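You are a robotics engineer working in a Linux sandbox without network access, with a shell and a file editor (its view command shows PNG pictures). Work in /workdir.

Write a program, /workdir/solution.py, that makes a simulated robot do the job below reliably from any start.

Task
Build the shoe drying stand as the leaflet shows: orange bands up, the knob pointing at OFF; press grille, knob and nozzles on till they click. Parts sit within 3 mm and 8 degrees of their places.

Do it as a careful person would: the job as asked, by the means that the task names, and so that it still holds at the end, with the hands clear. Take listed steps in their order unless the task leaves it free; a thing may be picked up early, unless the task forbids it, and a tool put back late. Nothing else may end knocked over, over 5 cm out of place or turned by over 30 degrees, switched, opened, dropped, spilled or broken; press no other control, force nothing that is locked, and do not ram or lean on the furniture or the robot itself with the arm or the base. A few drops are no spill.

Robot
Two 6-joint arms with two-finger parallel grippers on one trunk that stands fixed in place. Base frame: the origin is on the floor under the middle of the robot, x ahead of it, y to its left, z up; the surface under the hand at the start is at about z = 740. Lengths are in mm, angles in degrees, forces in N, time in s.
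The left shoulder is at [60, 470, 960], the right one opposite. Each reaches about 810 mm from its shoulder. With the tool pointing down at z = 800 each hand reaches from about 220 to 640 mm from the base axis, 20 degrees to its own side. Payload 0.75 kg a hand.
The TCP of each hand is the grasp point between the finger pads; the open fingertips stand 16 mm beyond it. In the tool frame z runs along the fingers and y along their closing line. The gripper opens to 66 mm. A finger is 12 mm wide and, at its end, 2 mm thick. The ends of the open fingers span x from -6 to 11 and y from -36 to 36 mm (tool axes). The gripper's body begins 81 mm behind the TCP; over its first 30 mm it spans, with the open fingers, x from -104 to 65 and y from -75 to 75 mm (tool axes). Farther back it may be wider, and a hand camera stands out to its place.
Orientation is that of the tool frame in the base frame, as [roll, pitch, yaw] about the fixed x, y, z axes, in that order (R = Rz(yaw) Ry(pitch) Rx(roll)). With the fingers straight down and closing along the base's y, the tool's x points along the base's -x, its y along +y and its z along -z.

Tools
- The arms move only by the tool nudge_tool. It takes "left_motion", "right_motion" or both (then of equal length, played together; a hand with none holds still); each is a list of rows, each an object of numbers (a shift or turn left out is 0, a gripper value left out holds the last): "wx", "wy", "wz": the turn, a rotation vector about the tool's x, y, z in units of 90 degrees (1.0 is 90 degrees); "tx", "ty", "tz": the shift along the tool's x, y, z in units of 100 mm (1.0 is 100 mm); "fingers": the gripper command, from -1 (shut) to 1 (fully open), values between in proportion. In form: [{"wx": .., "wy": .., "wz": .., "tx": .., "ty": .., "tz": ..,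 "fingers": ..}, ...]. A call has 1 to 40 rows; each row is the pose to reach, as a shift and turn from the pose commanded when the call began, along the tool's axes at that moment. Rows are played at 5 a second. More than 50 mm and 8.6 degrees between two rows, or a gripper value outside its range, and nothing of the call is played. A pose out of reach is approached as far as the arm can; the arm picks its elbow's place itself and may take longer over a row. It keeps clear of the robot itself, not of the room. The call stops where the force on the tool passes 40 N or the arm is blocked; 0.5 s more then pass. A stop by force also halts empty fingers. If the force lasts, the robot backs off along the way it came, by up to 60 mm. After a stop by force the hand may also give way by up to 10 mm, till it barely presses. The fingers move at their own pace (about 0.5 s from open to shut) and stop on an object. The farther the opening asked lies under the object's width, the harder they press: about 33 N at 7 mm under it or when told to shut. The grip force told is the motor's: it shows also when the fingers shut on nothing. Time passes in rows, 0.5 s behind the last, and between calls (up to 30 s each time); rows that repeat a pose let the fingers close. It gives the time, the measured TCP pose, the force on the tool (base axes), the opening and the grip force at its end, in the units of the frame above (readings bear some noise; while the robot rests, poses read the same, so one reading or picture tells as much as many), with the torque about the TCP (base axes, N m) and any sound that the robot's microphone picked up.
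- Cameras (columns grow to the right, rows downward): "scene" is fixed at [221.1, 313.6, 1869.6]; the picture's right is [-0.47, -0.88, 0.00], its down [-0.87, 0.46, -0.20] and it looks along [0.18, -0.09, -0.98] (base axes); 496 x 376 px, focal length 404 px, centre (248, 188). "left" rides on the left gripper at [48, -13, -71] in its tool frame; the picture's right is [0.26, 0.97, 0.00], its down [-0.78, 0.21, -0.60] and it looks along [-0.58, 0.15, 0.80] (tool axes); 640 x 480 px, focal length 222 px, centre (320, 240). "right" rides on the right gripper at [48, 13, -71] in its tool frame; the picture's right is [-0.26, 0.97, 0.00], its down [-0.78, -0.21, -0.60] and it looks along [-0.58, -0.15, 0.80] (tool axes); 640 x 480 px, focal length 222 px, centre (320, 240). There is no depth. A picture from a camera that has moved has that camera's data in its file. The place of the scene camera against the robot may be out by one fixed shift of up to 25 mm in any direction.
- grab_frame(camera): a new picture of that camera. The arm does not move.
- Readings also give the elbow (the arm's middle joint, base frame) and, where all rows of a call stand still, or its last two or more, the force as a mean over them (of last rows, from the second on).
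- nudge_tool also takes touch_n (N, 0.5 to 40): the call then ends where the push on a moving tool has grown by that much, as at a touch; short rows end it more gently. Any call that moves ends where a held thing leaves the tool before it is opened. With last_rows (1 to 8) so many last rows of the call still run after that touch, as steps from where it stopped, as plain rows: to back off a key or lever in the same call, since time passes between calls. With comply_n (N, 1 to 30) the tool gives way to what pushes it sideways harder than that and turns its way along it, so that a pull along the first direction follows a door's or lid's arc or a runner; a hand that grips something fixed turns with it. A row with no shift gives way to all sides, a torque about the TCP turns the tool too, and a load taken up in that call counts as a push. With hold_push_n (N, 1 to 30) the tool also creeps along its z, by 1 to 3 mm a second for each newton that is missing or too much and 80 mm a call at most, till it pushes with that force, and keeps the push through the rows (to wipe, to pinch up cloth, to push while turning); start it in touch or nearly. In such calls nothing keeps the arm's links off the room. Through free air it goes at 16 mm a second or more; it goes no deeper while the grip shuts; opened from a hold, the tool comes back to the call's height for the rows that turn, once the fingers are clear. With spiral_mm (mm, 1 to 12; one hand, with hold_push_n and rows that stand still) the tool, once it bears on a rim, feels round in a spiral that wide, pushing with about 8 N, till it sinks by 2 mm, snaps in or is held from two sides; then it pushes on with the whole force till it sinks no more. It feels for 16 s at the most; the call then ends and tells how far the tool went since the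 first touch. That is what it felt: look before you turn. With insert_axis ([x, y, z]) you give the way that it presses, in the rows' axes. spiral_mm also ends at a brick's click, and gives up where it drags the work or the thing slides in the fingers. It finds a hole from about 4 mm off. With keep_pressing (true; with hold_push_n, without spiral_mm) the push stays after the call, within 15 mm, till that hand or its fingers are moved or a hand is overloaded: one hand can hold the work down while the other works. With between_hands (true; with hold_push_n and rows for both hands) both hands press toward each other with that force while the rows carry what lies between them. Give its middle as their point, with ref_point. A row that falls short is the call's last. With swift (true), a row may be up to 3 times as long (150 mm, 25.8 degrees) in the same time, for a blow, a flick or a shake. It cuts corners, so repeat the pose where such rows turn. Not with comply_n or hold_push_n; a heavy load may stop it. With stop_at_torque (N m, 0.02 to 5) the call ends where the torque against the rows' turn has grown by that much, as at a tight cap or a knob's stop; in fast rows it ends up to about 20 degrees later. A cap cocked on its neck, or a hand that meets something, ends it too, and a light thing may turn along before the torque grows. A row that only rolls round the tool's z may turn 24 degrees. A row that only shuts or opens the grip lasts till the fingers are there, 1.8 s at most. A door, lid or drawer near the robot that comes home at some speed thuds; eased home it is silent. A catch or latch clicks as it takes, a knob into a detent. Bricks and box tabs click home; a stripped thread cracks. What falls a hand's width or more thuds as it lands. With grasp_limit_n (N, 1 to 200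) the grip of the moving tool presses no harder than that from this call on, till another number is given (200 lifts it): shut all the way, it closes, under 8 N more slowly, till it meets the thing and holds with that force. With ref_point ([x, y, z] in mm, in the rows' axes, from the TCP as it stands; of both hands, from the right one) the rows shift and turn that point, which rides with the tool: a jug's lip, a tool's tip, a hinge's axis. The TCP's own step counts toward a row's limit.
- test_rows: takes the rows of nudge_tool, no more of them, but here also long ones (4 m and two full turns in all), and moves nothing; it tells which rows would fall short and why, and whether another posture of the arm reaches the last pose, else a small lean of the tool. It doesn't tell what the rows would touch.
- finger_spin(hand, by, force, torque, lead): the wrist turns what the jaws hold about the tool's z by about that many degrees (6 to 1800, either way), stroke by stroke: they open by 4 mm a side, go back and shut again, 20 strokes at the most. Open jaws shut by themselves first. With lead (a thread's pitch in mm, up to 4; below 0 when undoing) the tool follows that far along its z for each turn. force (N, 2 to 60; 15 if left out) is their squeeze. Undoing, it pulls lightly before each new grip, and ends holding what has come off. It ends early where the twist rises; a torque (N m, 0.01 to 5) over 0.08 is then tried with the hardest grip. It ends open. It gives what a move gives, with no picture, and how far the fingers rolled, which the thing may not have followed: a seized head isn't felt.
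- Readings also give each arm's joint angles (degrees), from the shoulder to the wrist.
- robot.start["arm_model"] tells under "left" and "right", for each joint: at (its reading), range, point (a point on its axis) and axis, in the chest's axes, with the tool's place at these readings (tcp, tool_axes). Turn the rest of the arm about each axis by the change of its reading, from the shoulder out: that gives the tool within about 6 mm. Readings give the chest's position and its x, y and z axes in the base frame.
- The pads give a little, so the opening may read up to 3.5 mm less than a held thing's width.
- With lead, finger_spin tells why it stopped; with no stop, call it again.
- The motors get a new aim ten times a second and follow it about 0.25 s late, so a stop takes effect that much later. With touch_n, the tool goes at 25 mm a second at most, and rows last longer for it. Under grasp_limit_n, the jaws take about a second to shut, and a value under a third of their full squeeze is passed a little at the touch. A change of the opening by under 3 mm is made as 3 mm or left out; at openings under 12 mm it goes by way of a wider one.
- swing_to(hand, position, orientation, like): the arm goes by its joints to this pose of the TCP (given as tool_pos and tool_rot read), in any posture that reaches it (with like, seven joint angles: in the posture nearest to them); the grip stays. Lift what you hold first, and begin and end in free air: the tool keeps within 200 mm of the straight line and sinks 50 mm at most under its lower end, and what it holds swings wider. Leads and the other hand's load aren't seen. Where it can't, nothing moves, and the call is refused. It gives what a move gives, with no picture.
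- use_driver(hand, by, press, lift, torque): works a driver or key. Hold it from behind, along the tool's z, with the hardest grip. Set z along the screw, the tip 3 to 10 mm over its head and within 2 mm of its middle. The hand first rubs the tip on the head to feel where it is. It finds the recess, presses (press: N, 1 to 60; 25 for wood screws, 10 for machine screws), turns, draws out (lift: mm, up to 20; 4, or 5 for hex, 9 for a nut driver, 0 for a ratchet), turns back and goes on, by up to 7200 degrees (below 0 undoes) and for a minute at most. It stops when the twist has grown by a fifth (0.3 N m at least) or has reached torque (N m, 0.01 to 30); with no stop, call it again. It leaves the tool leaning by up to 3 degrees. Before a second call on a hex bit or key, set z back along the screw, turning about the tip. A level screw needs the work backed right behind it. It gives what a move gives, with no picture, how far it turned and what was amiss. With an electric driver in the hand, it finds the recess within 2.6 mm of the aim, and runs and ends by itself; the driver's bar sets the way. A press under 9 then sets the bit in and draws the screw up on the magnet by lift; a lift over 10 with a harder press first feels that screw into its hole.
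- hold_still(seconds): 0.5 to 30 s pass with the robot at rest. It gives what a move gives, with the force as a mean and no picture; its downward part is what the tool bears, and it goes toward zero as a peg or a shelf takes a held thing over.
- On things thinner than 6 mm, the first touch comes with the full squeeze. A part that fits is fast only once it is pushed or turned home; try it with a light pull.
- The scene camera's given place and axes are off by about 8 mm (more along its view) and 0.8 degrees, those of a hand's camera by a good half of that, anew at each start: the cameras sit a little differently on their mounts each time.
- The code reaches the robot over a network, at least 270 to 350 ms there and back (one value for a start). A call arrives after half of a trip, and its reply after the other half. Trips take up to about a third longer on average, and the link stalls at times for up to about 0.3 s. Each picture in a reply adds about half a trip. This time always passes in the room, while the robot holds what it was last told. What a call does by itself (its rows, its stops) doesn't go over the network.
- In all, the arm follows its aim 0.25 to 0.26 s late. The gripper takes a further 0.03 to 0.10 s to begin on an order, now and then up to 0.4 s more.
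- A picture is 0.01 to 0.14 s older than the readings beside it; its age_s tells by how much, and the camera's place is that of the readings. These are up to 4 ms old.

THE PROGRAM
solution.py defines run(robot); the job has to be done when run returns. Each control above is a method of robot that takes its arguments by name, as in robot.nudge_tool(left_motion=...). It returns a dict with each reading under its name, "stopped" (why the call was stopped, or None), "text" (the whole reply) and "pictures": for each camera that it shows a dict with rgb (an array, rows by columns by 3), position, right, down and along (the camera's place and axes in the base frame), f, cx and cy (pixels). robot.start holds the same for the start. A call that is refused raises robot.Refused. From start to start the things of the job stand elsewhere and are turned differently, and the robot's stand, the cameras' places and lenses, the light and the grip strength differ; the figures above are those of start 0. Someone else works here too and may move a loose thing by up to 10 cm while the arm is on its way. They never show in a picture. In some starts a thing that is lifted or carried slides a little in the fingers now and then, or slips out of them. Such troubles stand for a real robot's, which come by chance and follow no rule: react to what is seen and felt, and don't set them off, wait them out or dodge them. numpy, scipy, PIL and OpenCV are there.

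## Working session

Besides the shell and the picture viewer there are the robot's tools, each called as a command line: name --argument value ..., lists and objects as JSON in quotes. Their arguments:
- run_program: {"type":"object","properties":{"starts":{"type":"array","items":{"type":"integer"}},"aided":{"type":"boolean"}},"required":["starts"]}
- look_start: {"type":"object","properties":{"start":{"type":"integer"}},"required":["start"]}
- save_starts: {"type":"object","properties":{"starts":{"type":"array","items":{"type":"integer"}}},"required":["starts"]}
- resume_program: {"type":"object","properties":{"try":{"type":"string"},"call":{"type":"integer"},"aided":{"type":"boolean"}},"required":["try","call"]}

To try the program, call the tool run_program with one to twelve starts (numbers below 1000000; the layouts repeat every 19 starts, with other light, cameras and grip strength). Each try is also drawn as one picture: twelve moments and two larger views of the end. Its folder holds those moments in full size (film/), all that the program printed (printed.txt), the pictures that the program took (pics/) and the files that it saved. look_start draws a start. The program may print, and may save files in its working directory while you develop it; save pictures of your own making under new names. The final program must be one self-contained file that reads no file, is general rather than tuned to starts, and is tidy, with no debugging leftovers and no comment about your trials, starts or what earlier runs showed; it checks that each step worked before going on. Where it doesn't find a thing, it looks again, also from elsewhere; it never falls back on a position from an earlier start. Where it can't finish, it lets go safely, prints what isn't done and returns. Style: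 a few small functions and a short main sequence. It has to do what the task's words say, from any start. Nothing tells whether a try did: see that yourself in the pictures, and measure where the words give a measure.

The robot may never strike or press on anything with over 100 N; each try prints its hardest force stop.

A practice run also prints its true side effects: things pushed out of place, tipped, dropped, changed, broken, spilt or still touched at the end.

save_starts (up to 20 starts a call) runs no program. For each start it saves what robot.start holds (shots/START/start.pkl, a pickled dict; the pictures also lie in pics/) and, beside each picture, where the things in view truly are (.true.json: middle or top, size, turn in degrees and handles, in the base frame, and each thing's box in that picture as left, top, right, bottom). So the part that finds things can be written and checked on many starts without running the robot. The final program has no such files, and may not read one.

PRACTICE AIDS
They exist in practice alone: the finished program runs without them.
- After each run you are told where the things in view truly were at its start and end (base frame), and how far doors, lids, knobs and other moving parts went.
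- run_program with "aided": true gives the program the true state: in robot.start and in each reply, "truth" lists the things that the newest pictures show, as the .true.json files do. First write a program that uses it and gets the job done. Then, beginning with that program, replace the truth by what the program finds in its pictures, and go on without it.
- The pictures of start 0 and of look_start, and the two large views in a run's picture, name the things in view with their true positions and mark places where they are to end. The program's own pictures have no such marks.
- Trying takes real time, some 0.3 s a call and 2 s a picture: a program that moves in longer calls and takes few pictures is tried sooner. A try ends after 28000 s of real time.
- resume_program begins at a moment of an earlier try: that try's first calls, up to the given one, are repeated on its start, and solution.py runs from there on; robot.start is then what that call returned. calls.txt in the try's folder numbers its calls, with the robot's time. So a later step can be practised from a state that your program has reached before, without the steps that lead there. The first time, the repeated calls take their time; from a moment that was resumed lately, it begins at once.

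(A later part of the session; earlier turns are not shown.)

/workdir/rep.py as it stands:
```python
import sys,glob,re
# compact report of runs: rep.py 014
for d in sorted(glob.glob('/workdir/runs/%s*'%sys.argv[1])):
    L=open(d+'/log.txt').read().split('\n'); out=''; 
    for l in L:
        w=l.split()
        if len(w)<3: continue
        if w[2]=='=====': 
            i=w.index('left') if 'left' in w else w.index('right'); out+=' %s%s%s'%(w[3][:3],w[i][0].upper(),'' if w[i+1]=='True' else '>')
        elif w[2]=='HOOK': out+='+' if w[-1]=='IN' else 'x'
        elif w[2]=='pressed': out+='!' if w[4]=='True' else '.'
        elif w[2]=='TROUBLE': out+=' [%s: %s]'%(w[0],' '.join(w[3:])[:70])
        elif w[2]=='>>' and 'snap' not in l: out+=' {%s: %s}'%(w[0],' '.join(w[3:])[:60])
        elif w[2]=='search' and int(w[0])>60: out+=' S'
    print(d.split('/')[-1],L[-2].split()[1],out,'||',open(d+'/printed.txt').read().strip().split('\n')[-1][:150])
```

run_program --starts '[47,41,54,45,51,49,40,46]'

```text
start 47: the program ran to its end; ended at 3486 s after 1238 calls; force stops 0; side effects: none; picture: runs/027_start47/film.png
truly, at the start (base frame, mm): drying stand base middle [513.0, 225.0, 778.0], turned -90.0 degrees; drip cup middle [500.0, 709.0, 747.0], turned -68.0 degrees; short air tube middle [369.0, 69.0, 782.0], turned -6.0 degrees; cedar insert middle [359.0, 549.0, 755.0], turned 108.0 degrees; drip cup middle [438.0, -112.0, 747.0], turned -145.0 degrees; short air tube middle [554.0, 462.0, 782.0], turned 93.0 degrees; cedar insert middle [286.0, 355.0, 755.0], turned 143.0 degrees; drip cup middle [391.0, 460.0, 747.0], turned -128.0 degrees; long air tube middle [440.0, -221.0, 805.0], turned -41.0 degrees; cedar insert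 middle [380.0, 271.0, 755.0], turned -74.0 degrees; drip cup middle [620.0, -81.0, 747.0], turned 6.0 degrees; long air tube middle [670.0, 592.0, 805.0], turned -74.0 degrees; cedar insert middle [605.0, -208.0, 755.0], turned -54.0 degrees; air filter middle [303.0, 267.0, 749.0], turned -93.0 degrees; air nozzle middle [424.0, 575.0, 761.0], turned -108.0 degrees; air nozzle middle [642.0, 247.0, 761.0], turned -71.0 degrees
truly, at the end (base frame, mm): drying stand base middle [513.0, 225.0, 778.0], turned -90.0 degrees; drip cup middle [545.0, 357.0, 793.0], turned -158.0 degrees; short air tube middle [545.0, 269.0, 832.0], turned -66.0 degrees; drip cup middle [545.0, 93.0, 793.0], turned 164.0 degrees; short air tube middle [545.0, 357.0, 832.0], turned 164.0 degrees; drip cup middle [545.0, 270.0, 793.0], turned -147.0 degrees; long air tube middle [545.0, 93.0, 855.0], turned -178.0 degrees; drip cup middle [546.0, 181.0, 793.0], turned 91.0 degrees; long air tube middle [545.0, 181.0, 855.0], turned -154.0 degrees; air filter middle [474.0, 313.0, 795.0], turned -81.0 degrees; air nozzle middle [545.0, 357.0, 886.0], turned 93.0 degrees; air nozzle middle [545.0, 269.0, 885.0], turned -147.0 degrees; air nozzle middle [544.0, 181.0, 930.0], turned 91.0 degrees; air nozzle middle [533.0, 98.0, 943.0], turned -174.0 degrees; filter grille middle [473.0, 313.0, 798.0], turned -122.0 degrees; timer knob middle [473.0, 137.0, 796.0], turned -89.0 degrees
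Trying again: no nozzle is in sight.
Trying again: no nozzle is in sight.
Trying again: no nozzle is in sight.
Trying again: no nozzle is in sight.
Trying again: no nozzle is in sight.
Trying again: no nozzle is in sight.
Trying again: no nozzle is in sight.
Trying again: no nozzle is in sight.
Trying again: no nozzle is in sight.
Trying again: no nozzle is in sight.
Trying again: no nozzle is in sight.
Trying again: no nozzle is in sight.
Trying again: no nozzle is in sight.
Trying again: no nozzle is in sight.
Trying again: no nozzle is in sight.
Stopped: a nozzle could not be fitted. Not fitted: nozzle.

start 41: the program ran to its end; ended at 1080 s after 458 calls; force stops 0; side effects: none; picture: runs/027_start41/film.png
truly, at the start (base frame, mm): drying stand base middle [563.0, 275.0, 778.0], turned -90.0 degrees; drip cup middle [327.0, 554.0, 747.0], turned 0.0 degrees; short air tube middle [704.0, 162.0, 782.0], turned 125.0 degrees; cedar insert middle [698.0, 477.0, 755.0], turned 73.0 degrees; drip cup middle [555.0, -112.0, 747.0], turned -119.0 degrees; short air tube middle [681.0, 287.0, 782.0], turned -42.0 degrees; cedar insert middle [399.0, 521.0, 755.0], turned -106.0 degrees; drip cup middle [479.0, 540.0, 747.0], turned -140.0 degrees; long air tube middle [497.0, -6.0, 805.0], turned -10.0 degrees; cedar insert middle [392.0, -198.0, 755.0], turned -120.0 degrees; drip cup middle [376.0, -22.0, 747.0], turned 178.0 degrees; long air tube middle [566.0, 543.0, 805.0], turned 11.0 degrees; cedar insert middle [350.0, 144.0, 755.0], turned -136.0 degrees; air filter middle [443.0, 108.0, 749.0], turned -73.0 degrees; air nozzle middle [368.0, 724.0, 761.0], turned 27.0 degrees; air nozzle middle [546.0, 731.0, 761.0],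 turned 98.0 degrees
truly, at the end (base frame, mm): drying stand base middle [562.0, 276.0, 778.0], turned -90.0 degrees; drip cup middle [593.0, 408.0, 793.0], turned 81.0 degrees; short air tube middle [594.0, 319.0, 832.0], turned -151.0 degrees; drip cup middle [595.0, 143.0, 793.0], turned -165.0 degrees; short air tube middle [593.0, 408.0, 832.0], turned -116.0 degrees; drip cup middle [593.0, 320.0, 793.0], turned -78.0 degrees; long air tube middle [595.0, 143.0, 855.0], turned 6.0 degrees; drip cup middle [593.0, 232.0, 793.0], turned 118.0 degrees; long air tube middle [594.0, 231.0, 855.0], turned -158.0 degrees; air filter middle [522.0, 363.0, 795.0], turned -86.0 degrees; air nozzle middle [595.0, 320.0, 886.0], turned -158.0 degrees; air nozzle middle [593.0, 407.0, 885.0], turned 100.0 degrees; air nozzle middle [594.0, 232.0, 930.0], turned -150.0 degrees; air nozzle middle [595.0, 144.0, 931.0], turned -136.0 degrees; filter grille middle [521.0, 363.0, 798.0], turned 71.0 degrees; timer knob middle [522.0, 187.0, 796.0], turned -89.0 degrees
The stand is built.

start 54: the program ran to its end; ended at 1252 s after 496 calls; force stops 0; side effects: none; picture: runs/027_start54/film.png
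truly, at the start (base frame, mm): drying stand base middle [520.0, 114.0, 778.0], turned -92.0 degrees; drip cup middle [671.0, 372.0, 747.0], turned 154.0 degrees; short air tube middle [403.0, -138.0, 782.0], turned -37.0 degrees; cedar insert middle [382.0, 535.0, 755.0], turned -167.0 degrees; drip cup middle [377.0, -261.0, 747.0], turned -86.0 degrees; short air tube middle [628.0, 451.0, 782.0], turned 65.0 degrees; cedar insert middle [522.0, 331.0, 755.0], turned -14.0 degrees; drip cup middle [378.0, 303.0, 747.0], turned 26.0 degrees; long air tube middle [486.0, -149.0, 805.0], turned -120.0 degrees; cedar insert middle [333.0, 75.0, 755.0], turned 24.0 degrees; drip cup middle [401.0, -342.0, 747.0], turned 9.0 degrees; long air tube middle [459.0, 499.0, 805.0], turned 174.0 degrees; cedar insert middle [548.0, -120.0, 755.0], turned 158.0 degrees; air filter middle [386.0, 18.0, 749.0], turned -17.0 degrees; air nozzle middle [526.0, 501.0, 761.0], turned 126.0 degrees; air nozzle middle [686.0, 191.0, 761.0], turned -170.0 degrees
truly, at the end (base frame, mm): drying stand base middle [520.0, 114.0, 778.0], turned -92.0 degrees; drip cup middle [556.0, 245.0, 793.0], turned 172.0 degrees; short air tube middle [553.0, 157.0, 832.0], turned 52.0 degrees; drip cup middle [549.0, 70.0, 793.0], turned -129.0 degrees; short air tube middle [556.0, 245.0, 832.0], turned 55.0 degrees; drip cup middle [552.0, 157.0, 793.0], turned -66.0 degrees; long air tube middle [546.0, -19.0, 855.0], turned -62.0 degrees; cedar insert middle [549.0, 70.0, 919.0], turned 74.0 degrees; drip cup middle [547.0, -19.0, 793.0], turned -122.0 degrees; long air tube middle [549.0, 69.0, 855.0], turned -169.0 degrees; cedar insert middle [547.0, -20.0, 919.0], turned -178.0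 degrees; air filter middle [482.0, 203.0, 795.0], turned 99.0 degrees; air nozzle middle [556.0, 246.0, 885.0], turned -133.0 degrees; air nozzle middle [553.0, 157.0, 885.0], turned -174.0 degrees; air nozzle middle [547.0, -19.0, 930.0], turned -125.0 degrees; air nozzle middle [550.0, 69.0, 931.0], turned -161.0 degrees
Trying again: the cedar insert is not where it was.
The stand is built.

start 45: the program ran to its end; ended at 1161 s after 463 calls; force stops 0; side effects: none; picture: runs/027_start45/film.png
truly, at the start (base frame, mm): drying stand base middle [501.0, 234.0, 778.0], turned -93.0 degrees; drip cup middle [471.0, 689.0, 747.0], turned -45.0 degrees; short air tube middle [595.0, -7.0, 782.0], turned 154.0 degrees; cedar insert middle [370.0, 637.0, 755.0], turned 67.0 degrees; drip cup middle [398.0, -61.0, 747.0], turned -149.0 degrees; short air tube middle [663.0, 477.0, 782.0], turned 40.0 degrees; cedar insert middle [323.0, 280.0, 755.0], turned -43.0 degrees; drip cup middle [590.0, 479.0, 747.0], turned -5.0 degrees; long air tube middle [572.0, -150.0, 805.0], turned -96.0 degrees; cedar insert middle [639.0, -69.0, 755.0], turned 149.0 degrees; drip cup middle [385.0, -201.0, 747.0], turned -113.0 degrees; long air tube middle [479.0, 484.0, 805.0], turned 170.0 degrees; cedar insert middle [572.0, -229.0, 755.0], turned 12.0 degrees; air filter middle [415.0, 457.0, 749.0], turned 77.0 degrees; air nozzle middle [625.0, 377.0, 761.0], turned -93.0 degrees; air nozzle middle [570.0, 679.0, 761.0], turned -162.0 degrees
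truly, at the end (base frame, mm): drying stand base middle [500.0, 234.0, 778.0], turned -92.0 degrees; drip cup middle [537.0, 364.0, 793.0], turned 171.0 degrees; short air tube middle [534.0, 277.0, 832.0], turned -102.0 degrees; drip cup middle [529.0, 189.0, 793.0], turned -42.0 degrees; short air tube middle [538.0, 365.0, 832.0], turned 141.0 degrees; drip cup middle [533.0, 277.0, 793.0], turned -100.0 degrees; long air tube middle [526.0, 101.0, 855.0], turned -145.0 degrees; drip cup middle [526.0, 102.0, 793.0], turned -64.0 degrees; long air tube middle [530.0, 189.0, 855.0], turned -153.0 degrees; cedar insert middle [526.0, 101.0, 919.0], turned -24.0 degrees; air filter middle [463.0, 324.0, 795.0], turned 36.0 degrees; air nozzle middle [533.0, 277.0, 885.0], turned -176.0 degrees; air nozzle middle [538.0, 364.0, 886.0], turned 89.0 degrees; air nozzle middle [530.0, 189.0, 930.0], turned -153.0 degrees; air nozzle middle [526.0, 102.0, 931.0], turned -110.0 degrees; filter grille middle [463.0, 324.0, 798.0], turned 20.0 degrees
The stand is built.

start 51: the program ran to its end; ended at 1284 s after 507 calls; force stops 0; side effects: none; picture: runs/027_start51/film.png
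truly, at the start (base frame, mm): drying stand base middle [560.0, 129.0, 778.0], turned -71.0 degrees; drip cup middle [331.0, 541.0, 747.0], turned -104.0 degrees; short air tube middle [577.0, -349.0, 782.0], turned -116.0 degrees; cedar insert middle [723.0, 437.0, 755.0], turned 102.0 degrees; drip cup middle [592.0, -166.0, 747.0], turned 48.0 degrees; short air tube middle [377.0, 377.0, 782.0], turned 58.0 degrees; cedar insert middle [439.0, 548.0, 755.0], turned -160.0 degrees; drip cup middle [515.0, 602.0, 747.0], turned 94.0 degrees; long air tube middle [331.0, 135.0, 805.0], turned -25.0 degrees; cedar insert middle [387.0, -143.0, 755.0], turned -64.0 degrees; drip cup middle [401.0, -215.0, 747.0], turned -5.0 degrees; long air tube middle [538.0, 459.0, 805.0], turned -124.0 degrees; cedar insert middle [318.0, -249.0, 755.0], turned 118.0 degrees; air filter middle [307.0, -23.0, 749.0], turned 40.0 degrees; air nozzle middle [572.0, 379.0, 761.0], turned 113.0 degrees; air nozzle middle [484.0, 387.0, 761.0], turned 177.0 degrees
truly, at the end (base frame, mm): drying stand base middle [560.0, 128.0, 778.0], turned -71.0 degrees; drip cup middle [547.0, 263.0, 793.0], turned -115.0 degrees; short air tube middle [576.0, 180.0, 832.0], turned -144.0 degrees; drip cup middle [634.0, 14.0, 793.0], turned -28.0 degrees; short air tube middle [547.0, 264.0, 832.0], turned 158.0 degrees; drip cup middle [575.0, 180.0, 793.0], turned 163.0 degrees; long air tube middle [634.0, 13.0, 855.0], turned 112.0 degrees; drip cup middle [604.0, 97.0, 793.0], turned 34.0 degrees; long air tube middle [605.0, 96.0, 855.0], turned -106.0 degrees; air nozzle middle [577.0, 180.0, 886.0], turned -161.0 degrees; air nozzle middle [547.0, 263.0, 886.0], turned 101.0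 degrees; air nozzle middle [634.0, 14.0, 930.0], turned -120.0 degrees; air nozzle middle [606.0, 97.0, 931.0], turned -162.0 degrees; filter grille middle [493.0, 198.0, 798.0], turned -140.0 degrees; timer knob middle [551.0, 32.0, 796.0], turned -70.0 degrees; folded teal t-shirt middle [470.0, 900.0, 771.0], turned -89.0 degrees
The stand is built.

start 49: the program ran to its end; ended at 1330 s after 515 calls; force stops 0; side effects: none; picture: runs/027_start49/film.png
truly, at the start (base frame, mm): drying stand base middle [511.0, 277.0, 778.0], turned -104.0 degrees; drip cup middle [294.0, 735.0, 747.0], turned 114.0 degrees; short air tube middle [446.0, -209.0, 782.0], turned -21.0 degrees; cedar insert middle [558.0, 687.0, 755.0], turned 24.0 degrees; drip cup middle [349.0, -33.0, 747.0], turned -17.0 degrees; short air tube middle [648.0, 636.0, 782.0], turned 78.0 degrees; cedar insert middle [394.0, 692.0, 755.0], turned -60.0 degrees; drip cup middle [433.0, 540.0, 747.0], turned -160.0 degrees; long air tube middle [273.0, 245.0, 805.0], turned 150.0 degrees; cedar insert middle [346.0, 263.0, 755.0], turned 23.0 degrees; drip cup middle [325.0, -171.0, 747.0], turned -161.0 degrees; long air tube middle [328.0, 599.0, 805.0], turned 63.0 degrees; cedar insert middle [333.0, 44.0, 755.0], turned -172.0 degrees; air filter middle [571.0, -49.0, 749.0], turned -57.0 degrees; air nozzle middle [582.0, 537.0, 761.0], turned -134.0 degrees; air nozzle middle [348.0, 472.0, 761.0], turned -170.0 degrees
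truly, at the end (base frame, mm): drying stand base middle [511.0, 277.0, 778.0], turned -104.0 degrees; drip cup middle [573.0, 397.0, 793.0], turned -147.0 degrees; short air tube middle [552.0, 312.0, 832.0], turned 48.0 degrees; drip cup middle [532.0, 226.0, 793.0], turned -132.0 degrees; short air tube middle [573.0, 397.0, 832.0], turned 141.0 degrees; drip cup middle [552.0, 312.0, 793.0], turned -168.0 degrees; long air tube middle [510.0, 141.0, 855.0], turned -130.0 degrees; drip cup middle [510.0, 141.0, 793.0], turned 121.0 degrees; long air tube middle [532.0, 226.0, 855.0], turned -45.0 degrees; air filter middle [493.0, 371.0, 795.0], turned -178.0 degrees; air nozzle middle [573.0, 397.0, 885.0], turned 88.0 degrees; air nozzle middle [552.0, 312.0, 885.0], turned 174.0 degrees; air nozzle middle [532.0, 226.0, 930.0], turned 97.0 degrees; air nozzle middle [510.0, 141.0, 930.0], turned -165.0 degrees; filter grille middle [492.0, 372.0, 798.0], turned 151.0 degrees; timer knob middle [451.0, 201.0, 796.0], turned -103.0 degrees
Trying again: the filter is not where it was.
The stand is built.

start 40: the program ran to its end; ended at 1269 s after 517 calls; force stops 0; side effects: none; picture: runs/027_start40/film.png
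truly, at the start (base frame, mm): drying stand base middle [498.0, 207.0, 778.0], turned -95.0 degrees; drip cup middle [290.0, 429.0, 747.0], turned -145.0 degrees; short air tube middle [330.0, 226.0, 782.0], turned -132.0 degrees; cedar insert middle [599.0, 629.0, 755.0], turned 20.0 degrees; drip cup middle [474.0, -53.0, 747.0], turned 113.0 degrees; short air tube middle [666.0, 331.0, 782.0], turned -36.0 degrees; cedar insert middle [511.0, 504.0, 755.0], turned -153.0 degrees; drip cup middle [310.0, 554.0, 747.0], turned -164.0 degrees; long air tube middle [313.0, 26.0, 805.0], turned 5.0 degrees; cedar insert middle [560.0, -205.0, 755.0], turned 152.0 degrees; drip cup middle [356.0, -38.0, 747.0], turned 172.0 degrees; long air tube middle [443.0, 746.0, 805.0], turned -84.0 degrees; cedar insert middle [348.0, -245.0, 755.0], turned 79.0 degrees; air filter middle [470.0, 440.0, 749.0], turned 111.0 degrees; air nozzle middle [377.0, 471.0, 761.0], turned -87.0 degrees; air nozzle middle [317.0, 652.0, 761.0], turned -66.0 degrees
truly, at the end (base frame, mm): drying stand base middle [498.0, 207.0, 778.0], turned -95.0 degrees; drip cup middle [534.0, 248.0, 793.0], turned -61.0 degrees; short air tube middle [534.0, 248.0, 832.0], turned -123.0 degrees; drip cup middle [518.0, 73.0, 793.0], turned 77.0 degrees; short air tube middle [542.0, 336.0, 832.0], turned 67.0 degrees; drip cup middle [542.0, 336.0, 793.0], turned -31.0 degrees; long air tube middle [518.0, 72.0, 855.0], turned 49.0 degrees; drip cup middle [526.0, 161.0, 793.0], turned -173.0 degrees; long air tube middle [526.0, 160.0, 855.0], turned -92.0 degrees; cedar insert middle [518.0, 72.0, 919.0], turned -40.0 degrees; air filter middle [468.0, 298.0, 795.0], turned -118.0 degrees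; air nozzle middle [535.0, 248.0, 886.0], turned -164.0 degrees; air nozzle middle [543.0, 335.0, 886.0], turned 106.0 degrees; air nozzle middle [526.0, 160.0, 930.0], turned -143.0 degrees; air nozzle middle [518.0, 73.0, 930.0], turned -96.0 degrees; filter grille middle [467.0, 298.0, 798.0], turned -98.0 degrees
Trying again: the filter is not where it was.
The stand is built.

start 46: the program ran to its end; ended at 1313 s after 526 calls; force stops 0; side effects: none; picture: runs/027_start46/film.png
truly, at the start (base frame, mm): drying stand base middle [577.0, 181.0, 778.0], turned -80.0 degrees; drip cup middle [363.0, 587.0, 747.0], turned 119.0 degrees; short air tube middle [298.0, 32.0, 782.0], turned 105.0 degrees; cedar insert middle [490.0, 489.0, 755.0], turned 75.0 degrees; drip cup middle [604.0, -83.0, 747.0], turned -62.0 degrees; short air tube middle [540.0, 464.0, 782.0], turned -10.0 degrees; cedar insert middle [363.0, 54.0, 755.0], turned -125.0 degrees; drip cup middle [327.0, 477.0, 747.0], turned 49.0 degrees; long air tube middle [418.0, -254.0, 805.0], turned -65.0 degrees; cedar insert middle [427.0, 76.0, 755.0], turned 130.0 degrees; drip cup middle [487.0, -166.0, 747.0], turned 169.0 degrees; long air tube middle [410.0, 282.0, 805.0], turned -5.0 degrees; cedar insert middle [309.0, 93.0, 755.0], turned 142.0 degrees; air filter middle [439.0, -89.0, 749.0], turned -97.0 degrees; air nozzle middle [569.0, 533.0, 761.0], turned 25.0 degrees; air nozzle middle [396.0, 385.0, 761.0], turned -17.0 degrees
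truly, at the end (base frame, mm): drying stand base middle [576.0, 181.0, 778.0], turned -80.0 degrees; drip cup middle [585.0, 317.0, 793.0], turned -153.0 degrees; short air tube middle [600.0, 229.0, 832.0], turned -166.0 degrees; drip cup middle [615.0, 143.0, 793.0], turned 13.0 degrees; short air tube middle [585.0, 317.0, 832.0], turned -170.0 degrees; drip cup middle [600.0, 230.0, 793.0], turned 113.0 degrees; long air tube middle [630.0, 56.0, 855.0], turned -48.0 degrees; drip cup middle [630.0, 57.0, 793.0], turned 157.0 degrees; long air tube middle [616.0, 143.0, 855.0], turned 48.0 degrees; air nozzle middle [585.0, 315.0, 886.0], turned 88.0 degrees; air nozzle middle [600.0, 230.0, 885.0], turned -151.0 degrees; air nozzle middle [616.0, 143.0, 930.0], turned 105.0 degrees; air nozzle middle [630.0, 56.0, 930.0], turned 155.0 degrees; filter grille middle [522.0, 261.0, 798.0], turned 48.0 degrees; timer knob middle [552.0, 87.0, 796.0], turned -78.0 degrees
The stand is built.
```

```bash
cd /workdir && python rep.py 027 2>&1 | cut -c1-220 | head -60; wc -l src/*.py
```

```text
027_start40 t1261  filL [52: the filter is not where it was] S filL+. griL+! knoL+! driL+. driL+. driL+. driL+. shoL+. shoL+. lonL+. lonL+. cedL+. cedL+. cedR> cedL+. cedR> cedL+. nozL+! nozL+! nozR> nozL+.! nozR+.! || T
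027_start41 t1072  filLx+. griL+! knoL+.! driL+. driL+. driL+. driR> driL+. shoL+. shoL+. lonL+. lonL+. cedL+. cedL+. cedL+. cedR> cedL+. nozL+.! nozL+.! nozL+! nozL> nozL+! || The stand is built.
027_start45 t1153  filL+. griL+! knoL+! driL+. driL+. driL+. driR> driL+. shoL+. shoL+. lonL+. lonR+. cedL+. cedL+. cedR> cedL+. cedR> cedL+. nozL+! nozL> nozL+! nozL+.! nozR+.! || The stand is built.
027_start46 t1303  filR> filL+. griL+! knoL+.! driL+. driL+. driR> driL+. driR> driL+. shoL+. shoL+. lonL+. lonR> lonL+. cedL+. cedL+. cedL+. cedL+. nozLxxxx+.! nozL+.! nozR> nozL+.! nozR> nozLx+.! || The stand is built.
027_start47 t3452  filL+... griL+.! knoR> knoL+! knoL driL+. driL+. driR> driL+. driR> driL+. shoL+. shoL+. lonL+. lonR> lonL+. cedL+. cedL+. cedL+. cedR> cedL+. nozL+! nozL> nozL+.! nozL+.! nozL+.. S [541: no nozzle is 
027_start49 t1320  filR> filL [64: the filter is not where it was] S filL+. griL+.! knoL+! driL+. driL+. driL+. driR> driL+. shoL+. shoR> shoL+. lonL+. lonL+. cedL+. cedL+. cedL+. cedL+. nozL+! nozL> nozL+.! nozL+! nozR>
027_start51 t1276  filL+. griL+.! knoL> knoL+.! knoL driLx+. driL+. driR> driL+. driR> driL+... shoL+. shoR> shoL+. lonL+. lonL+. cedL+. cedL+. cedL+. cedR> cedL+. nozL+.! nozL+.! nozL+.! nozR+.! || The stand is built.
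027_start54 t1245  filL+. griL+.! knoL+! driL+. driL+. driR> driL+. driR+. shoL+. shoL+. lonL+. lonR+. cedL [265: the cedar insert is not where it was] S cedL+. cedL+. cedL+. cedR+. nozL+.! nozL+.! nozR+.! nozR> nozR+.! 
  169 src/a_arm.py
  124 src/b_things.py
  205 src/c_views.py
  187 src/d_find.py
   92 src/e_reach.py
  134 src/f_hand.py
  131 src/g_plan.py
  128 src/h_bench.py
  411 src/i_work.py
 1581 total
```

```bash
cd /workdir && grep -v "joints allow" runs/027_start47/log.txt | tail -90 | cut -c1-240
```

```text
477 t1178 refit [-0.66 -0.2   0.2 ] 0.74
479 t1180 refit [ 0.07 -0.09 -0.33] 0.75
481 t1185 closed [ 1.04 -0.9   0.09] 38.10
481 t1185 best turn 0 0.83
481 t1185 tilt -180 0.12 5.89
483 t1192 in hand [-0.23 25.82 -0.27] [10.7  -2.68  8.61] 0.07 -20.00 25
483 t1192 best turn 0 2.42
483 t1192 tilt -180 0.92 10.62
485 t1198 in hand [ 0.33 -4.22 -0.12] [ 0.01 -0.56 -0.12] 0.17 -20.00 25
485 t1198 stand [ 0.08  0.74 -0.86] 0.57
488 t1210 HOOK nozzle 0 [ 6.3 -1.4  5.7] [-7.2  0.3  0. ] [-0.6 -0.6 -6.9] IN
489 t1211 down 6.11
491 t1215 pressed 16 False 1.42
493 t1219 pressed 22 False -8.22
496 t1222 on seat [ 0.12  0.09  0.07  0.02 -0.01 -0.05] [0.32 0.08 1.22]
541 t1347 base again -0.01 0.37 [-314.28  571.4 ]
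541 t1347 stand [-0.03 -0.27  0.49] 0.58
541 t1347 on seat [ 0.14  0.11  0.06  0.05  0.02 -0.01] [1.25 1.05 2.54]
541 t1347 search nozzle [0.34 0.28 0.28 0.27 0.24 0.24 0.21] 1
541 t1347 TROUBLE no nozzle is in sight 
591 t1498 base again 0.23 0.39 [-2.41 -0.15]
591 t1498 stand [-0.03  0.12 -0.01] 0.60
591 t1498 on seat [0.15 0.17 0.12 0.08 0.04 0.01] [1.67 4.14 1.17]
591 t1498 search nozzle [0.41 0.41 0.3  0.29 0.29 0.29 0.27] 1
591 t1498 TROUBLE no nozzle is in sight 
637 t1642 base again -0.01 0.38 [-301.06  588.21]
637 t1642 stand [ 0.01 -0.05 -0.04] 0.58
637 t1642 on seat [ 0.16  0.14  0.08  0.07  0.02 -0.01] [1.09 1.56 1.54]
637 t1642 search nozzle [0.39 0.37 0.25 0.25 0.25 0.25 0.24] 1
637 t1642 TROUBLE no nozzle is in sight 
687 t1791 base again 0.02 0.38 [-315.45  601.74]
687 t1791 stand [ 0.02 -0.    0.06] 0.58
687 t1791 on seat [ 0.15  0.14  0.07  0.08  0.04 -0.02] [0.8  2.19 2.36]
687 t1791 search nozzle [0.47 0.31 0.28 0.27 0.26 0.24 0.22] 1
687 t1791 TROUBLE no nozzle is in sight 
737 t1944 base again 0.41 0.39 [ 0.14 -0.18]
737 t1944 stand [-0.05  0.12 -0.17] 0.60
737 t1944 on seat [ 0.19  0.18  0.16  0.15  0.06 -0.01] [0.8  1.34 2.97]
737 t1944 search nozzle [0.44 0.34 0.33 0.31 0.31 0.29 0.28] 1
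737 t1944 TROUBLE no nozzle is in sight 
787 t2098 base again -0.02 0.39 [-315.03  582.67]
787 t2098 stand [ 0.06 -0.09  0.16] 0.59
787 t2098 on seat [ 0.11  0.07  0.07  0.07  0.03 -0.02] [0.49 0.73 1.67]
787 t2098 search nozzle [0.29 0.28 0.28 0.28 0.26 0.26 0.23] 1
787 t2098 TROUBLE no nozzle is in sight 
837 t2248 base again -0.01 0.39 [-317.92  602.97]
837 t2248 stand [-0.04 -0.02 -0.08] 0.60
837 t2248 on seat [ 0.13  0.12  0.1   0.06  0.03 -0.02] [1.1  1.51 2.14]
837 t2248 search nozzle [0.47 0.28 0.27 0.27 0.26 0.26 0.26] 1
837 t2248 TROUBLE no nozzle is in sight 
883 t2396 base again 0.39 0.38 [ 0.15 -0.07]
883 t2396 stand [-0.01  0.03 -0.03] 0.59
883 t2396 on seat [ 0.21  0.17  0.13  0.08  0.03 -0.04] [1.28 1.01 1.76]
883 t2396 search nozzle [0.4  0.32 0.32 0.31 0.29 0.29 0.25] 1
883 t2396 TROUBLE no nozzle is in sight 
933 t2544 base again 0.00 0.40 [-315.66  547.28]
933 t2544 stand [ 0.05 -0.05  0.08] 0.59
933 t2544 on seat [ 0.17  0.12  0.08  0.09  0.05 -0.01] [1.38 2.62 3.51]
933 t2544 search nozzle [0.36 0.35 0.28 0.27 0.27 0.26 0.26] 1
933 t2544 TROUBLE no nozzle is in sight 
983 t2695 base again 0.40 0.40 [0.24 0.01]
983 t2695 stand [-0.06  0.02 -0.09] 0.60
983 t2695 on seat [ 0.17  0.17  0.13  0.08  0.04 -0.  ] [1.06 1.98 1.35]
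983 t2695 search nozzle [0.43 0.32 0.31 0.31 0.27 0.27 0.27] 1
983 t2695 TROUBLE no nozzle is in sight 
1033 t2847 base again -0.00 0.40 [-312.58  585.77]
1033 t2847 stand [ 0.01  0.1  -0.01] 0.60
1033 t2847 on seat [ 0.16  0.12  0.07  0.06  0.02 -0.01] [1.71 1.06 0.43]
1033 t2847 search nozzle [0.31 0.28 0.28 0.27 0.27 0.25 0.25] 1
1033 t2847 TROUBLE no nozzle is in sight 
1083 t2998 base again -0.01 0.40 [-315.03  605.89]
1083 t2998 stand [ 0.01 -0.04  0.03] 0.59
1083 t2998 on seat [ 0.12  0.13  0.08  0.05  0.   -0.03] [1.44 3.32 2.28]
1083 t2998 search nozzle [0.46 0.41 0.37 0.27 0.27 0.26 0.25] 1
1083 t2998 TROUBLE no nozzle is in sight 
1133 t3151 base again 0.40 0.40 [ 0.14 -0.03]
1133 t3151 stand [-0.    0.01  0.09] 0.60
1133 t3151 on seat [ 0.21  0.21  0.2   0.15  0.1  -0.01] [0.86 3.58 1.79]
1133 t3151 search nozzle [0.39 0.34 0.33 0.32 0.27 0.26 0.26] 1
1133 t3151 TROUBLE no nozzle is in sight 
1183 t3302 base again -0.01 0.36 [-316.76  561.66]
1183 t3302 stand [ 0.04 -0.16  0.  ] 0.58
1183 t3302 on seat [ 0.15  0.15  0.07  0.07  0.04 -0.05] [0.87 2.21 2.24]
1183 t3302 search nozzle [0.3  0.29 0.28 0.26 0.25 0.24 0.23] 1
1183 t3302 TROUBLE no nozzle is in sight 
1233 t3452 base again 0.00 0.38 [-303.6  610.2]
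1233 t3452 stand [-0.04  0.18 -0.04] 0.59
1233 t3452 on seat [ 0.12  0.1   0.13  0.1   0.04 -0.01] [0.86 8.75 1.01]
1233 t3452 search nozzle [0.42 0.39 0.35 0.32 0.31 0.29 0.27] 1
1233 t3452 TROUBLE no nozzle is in sight 
```

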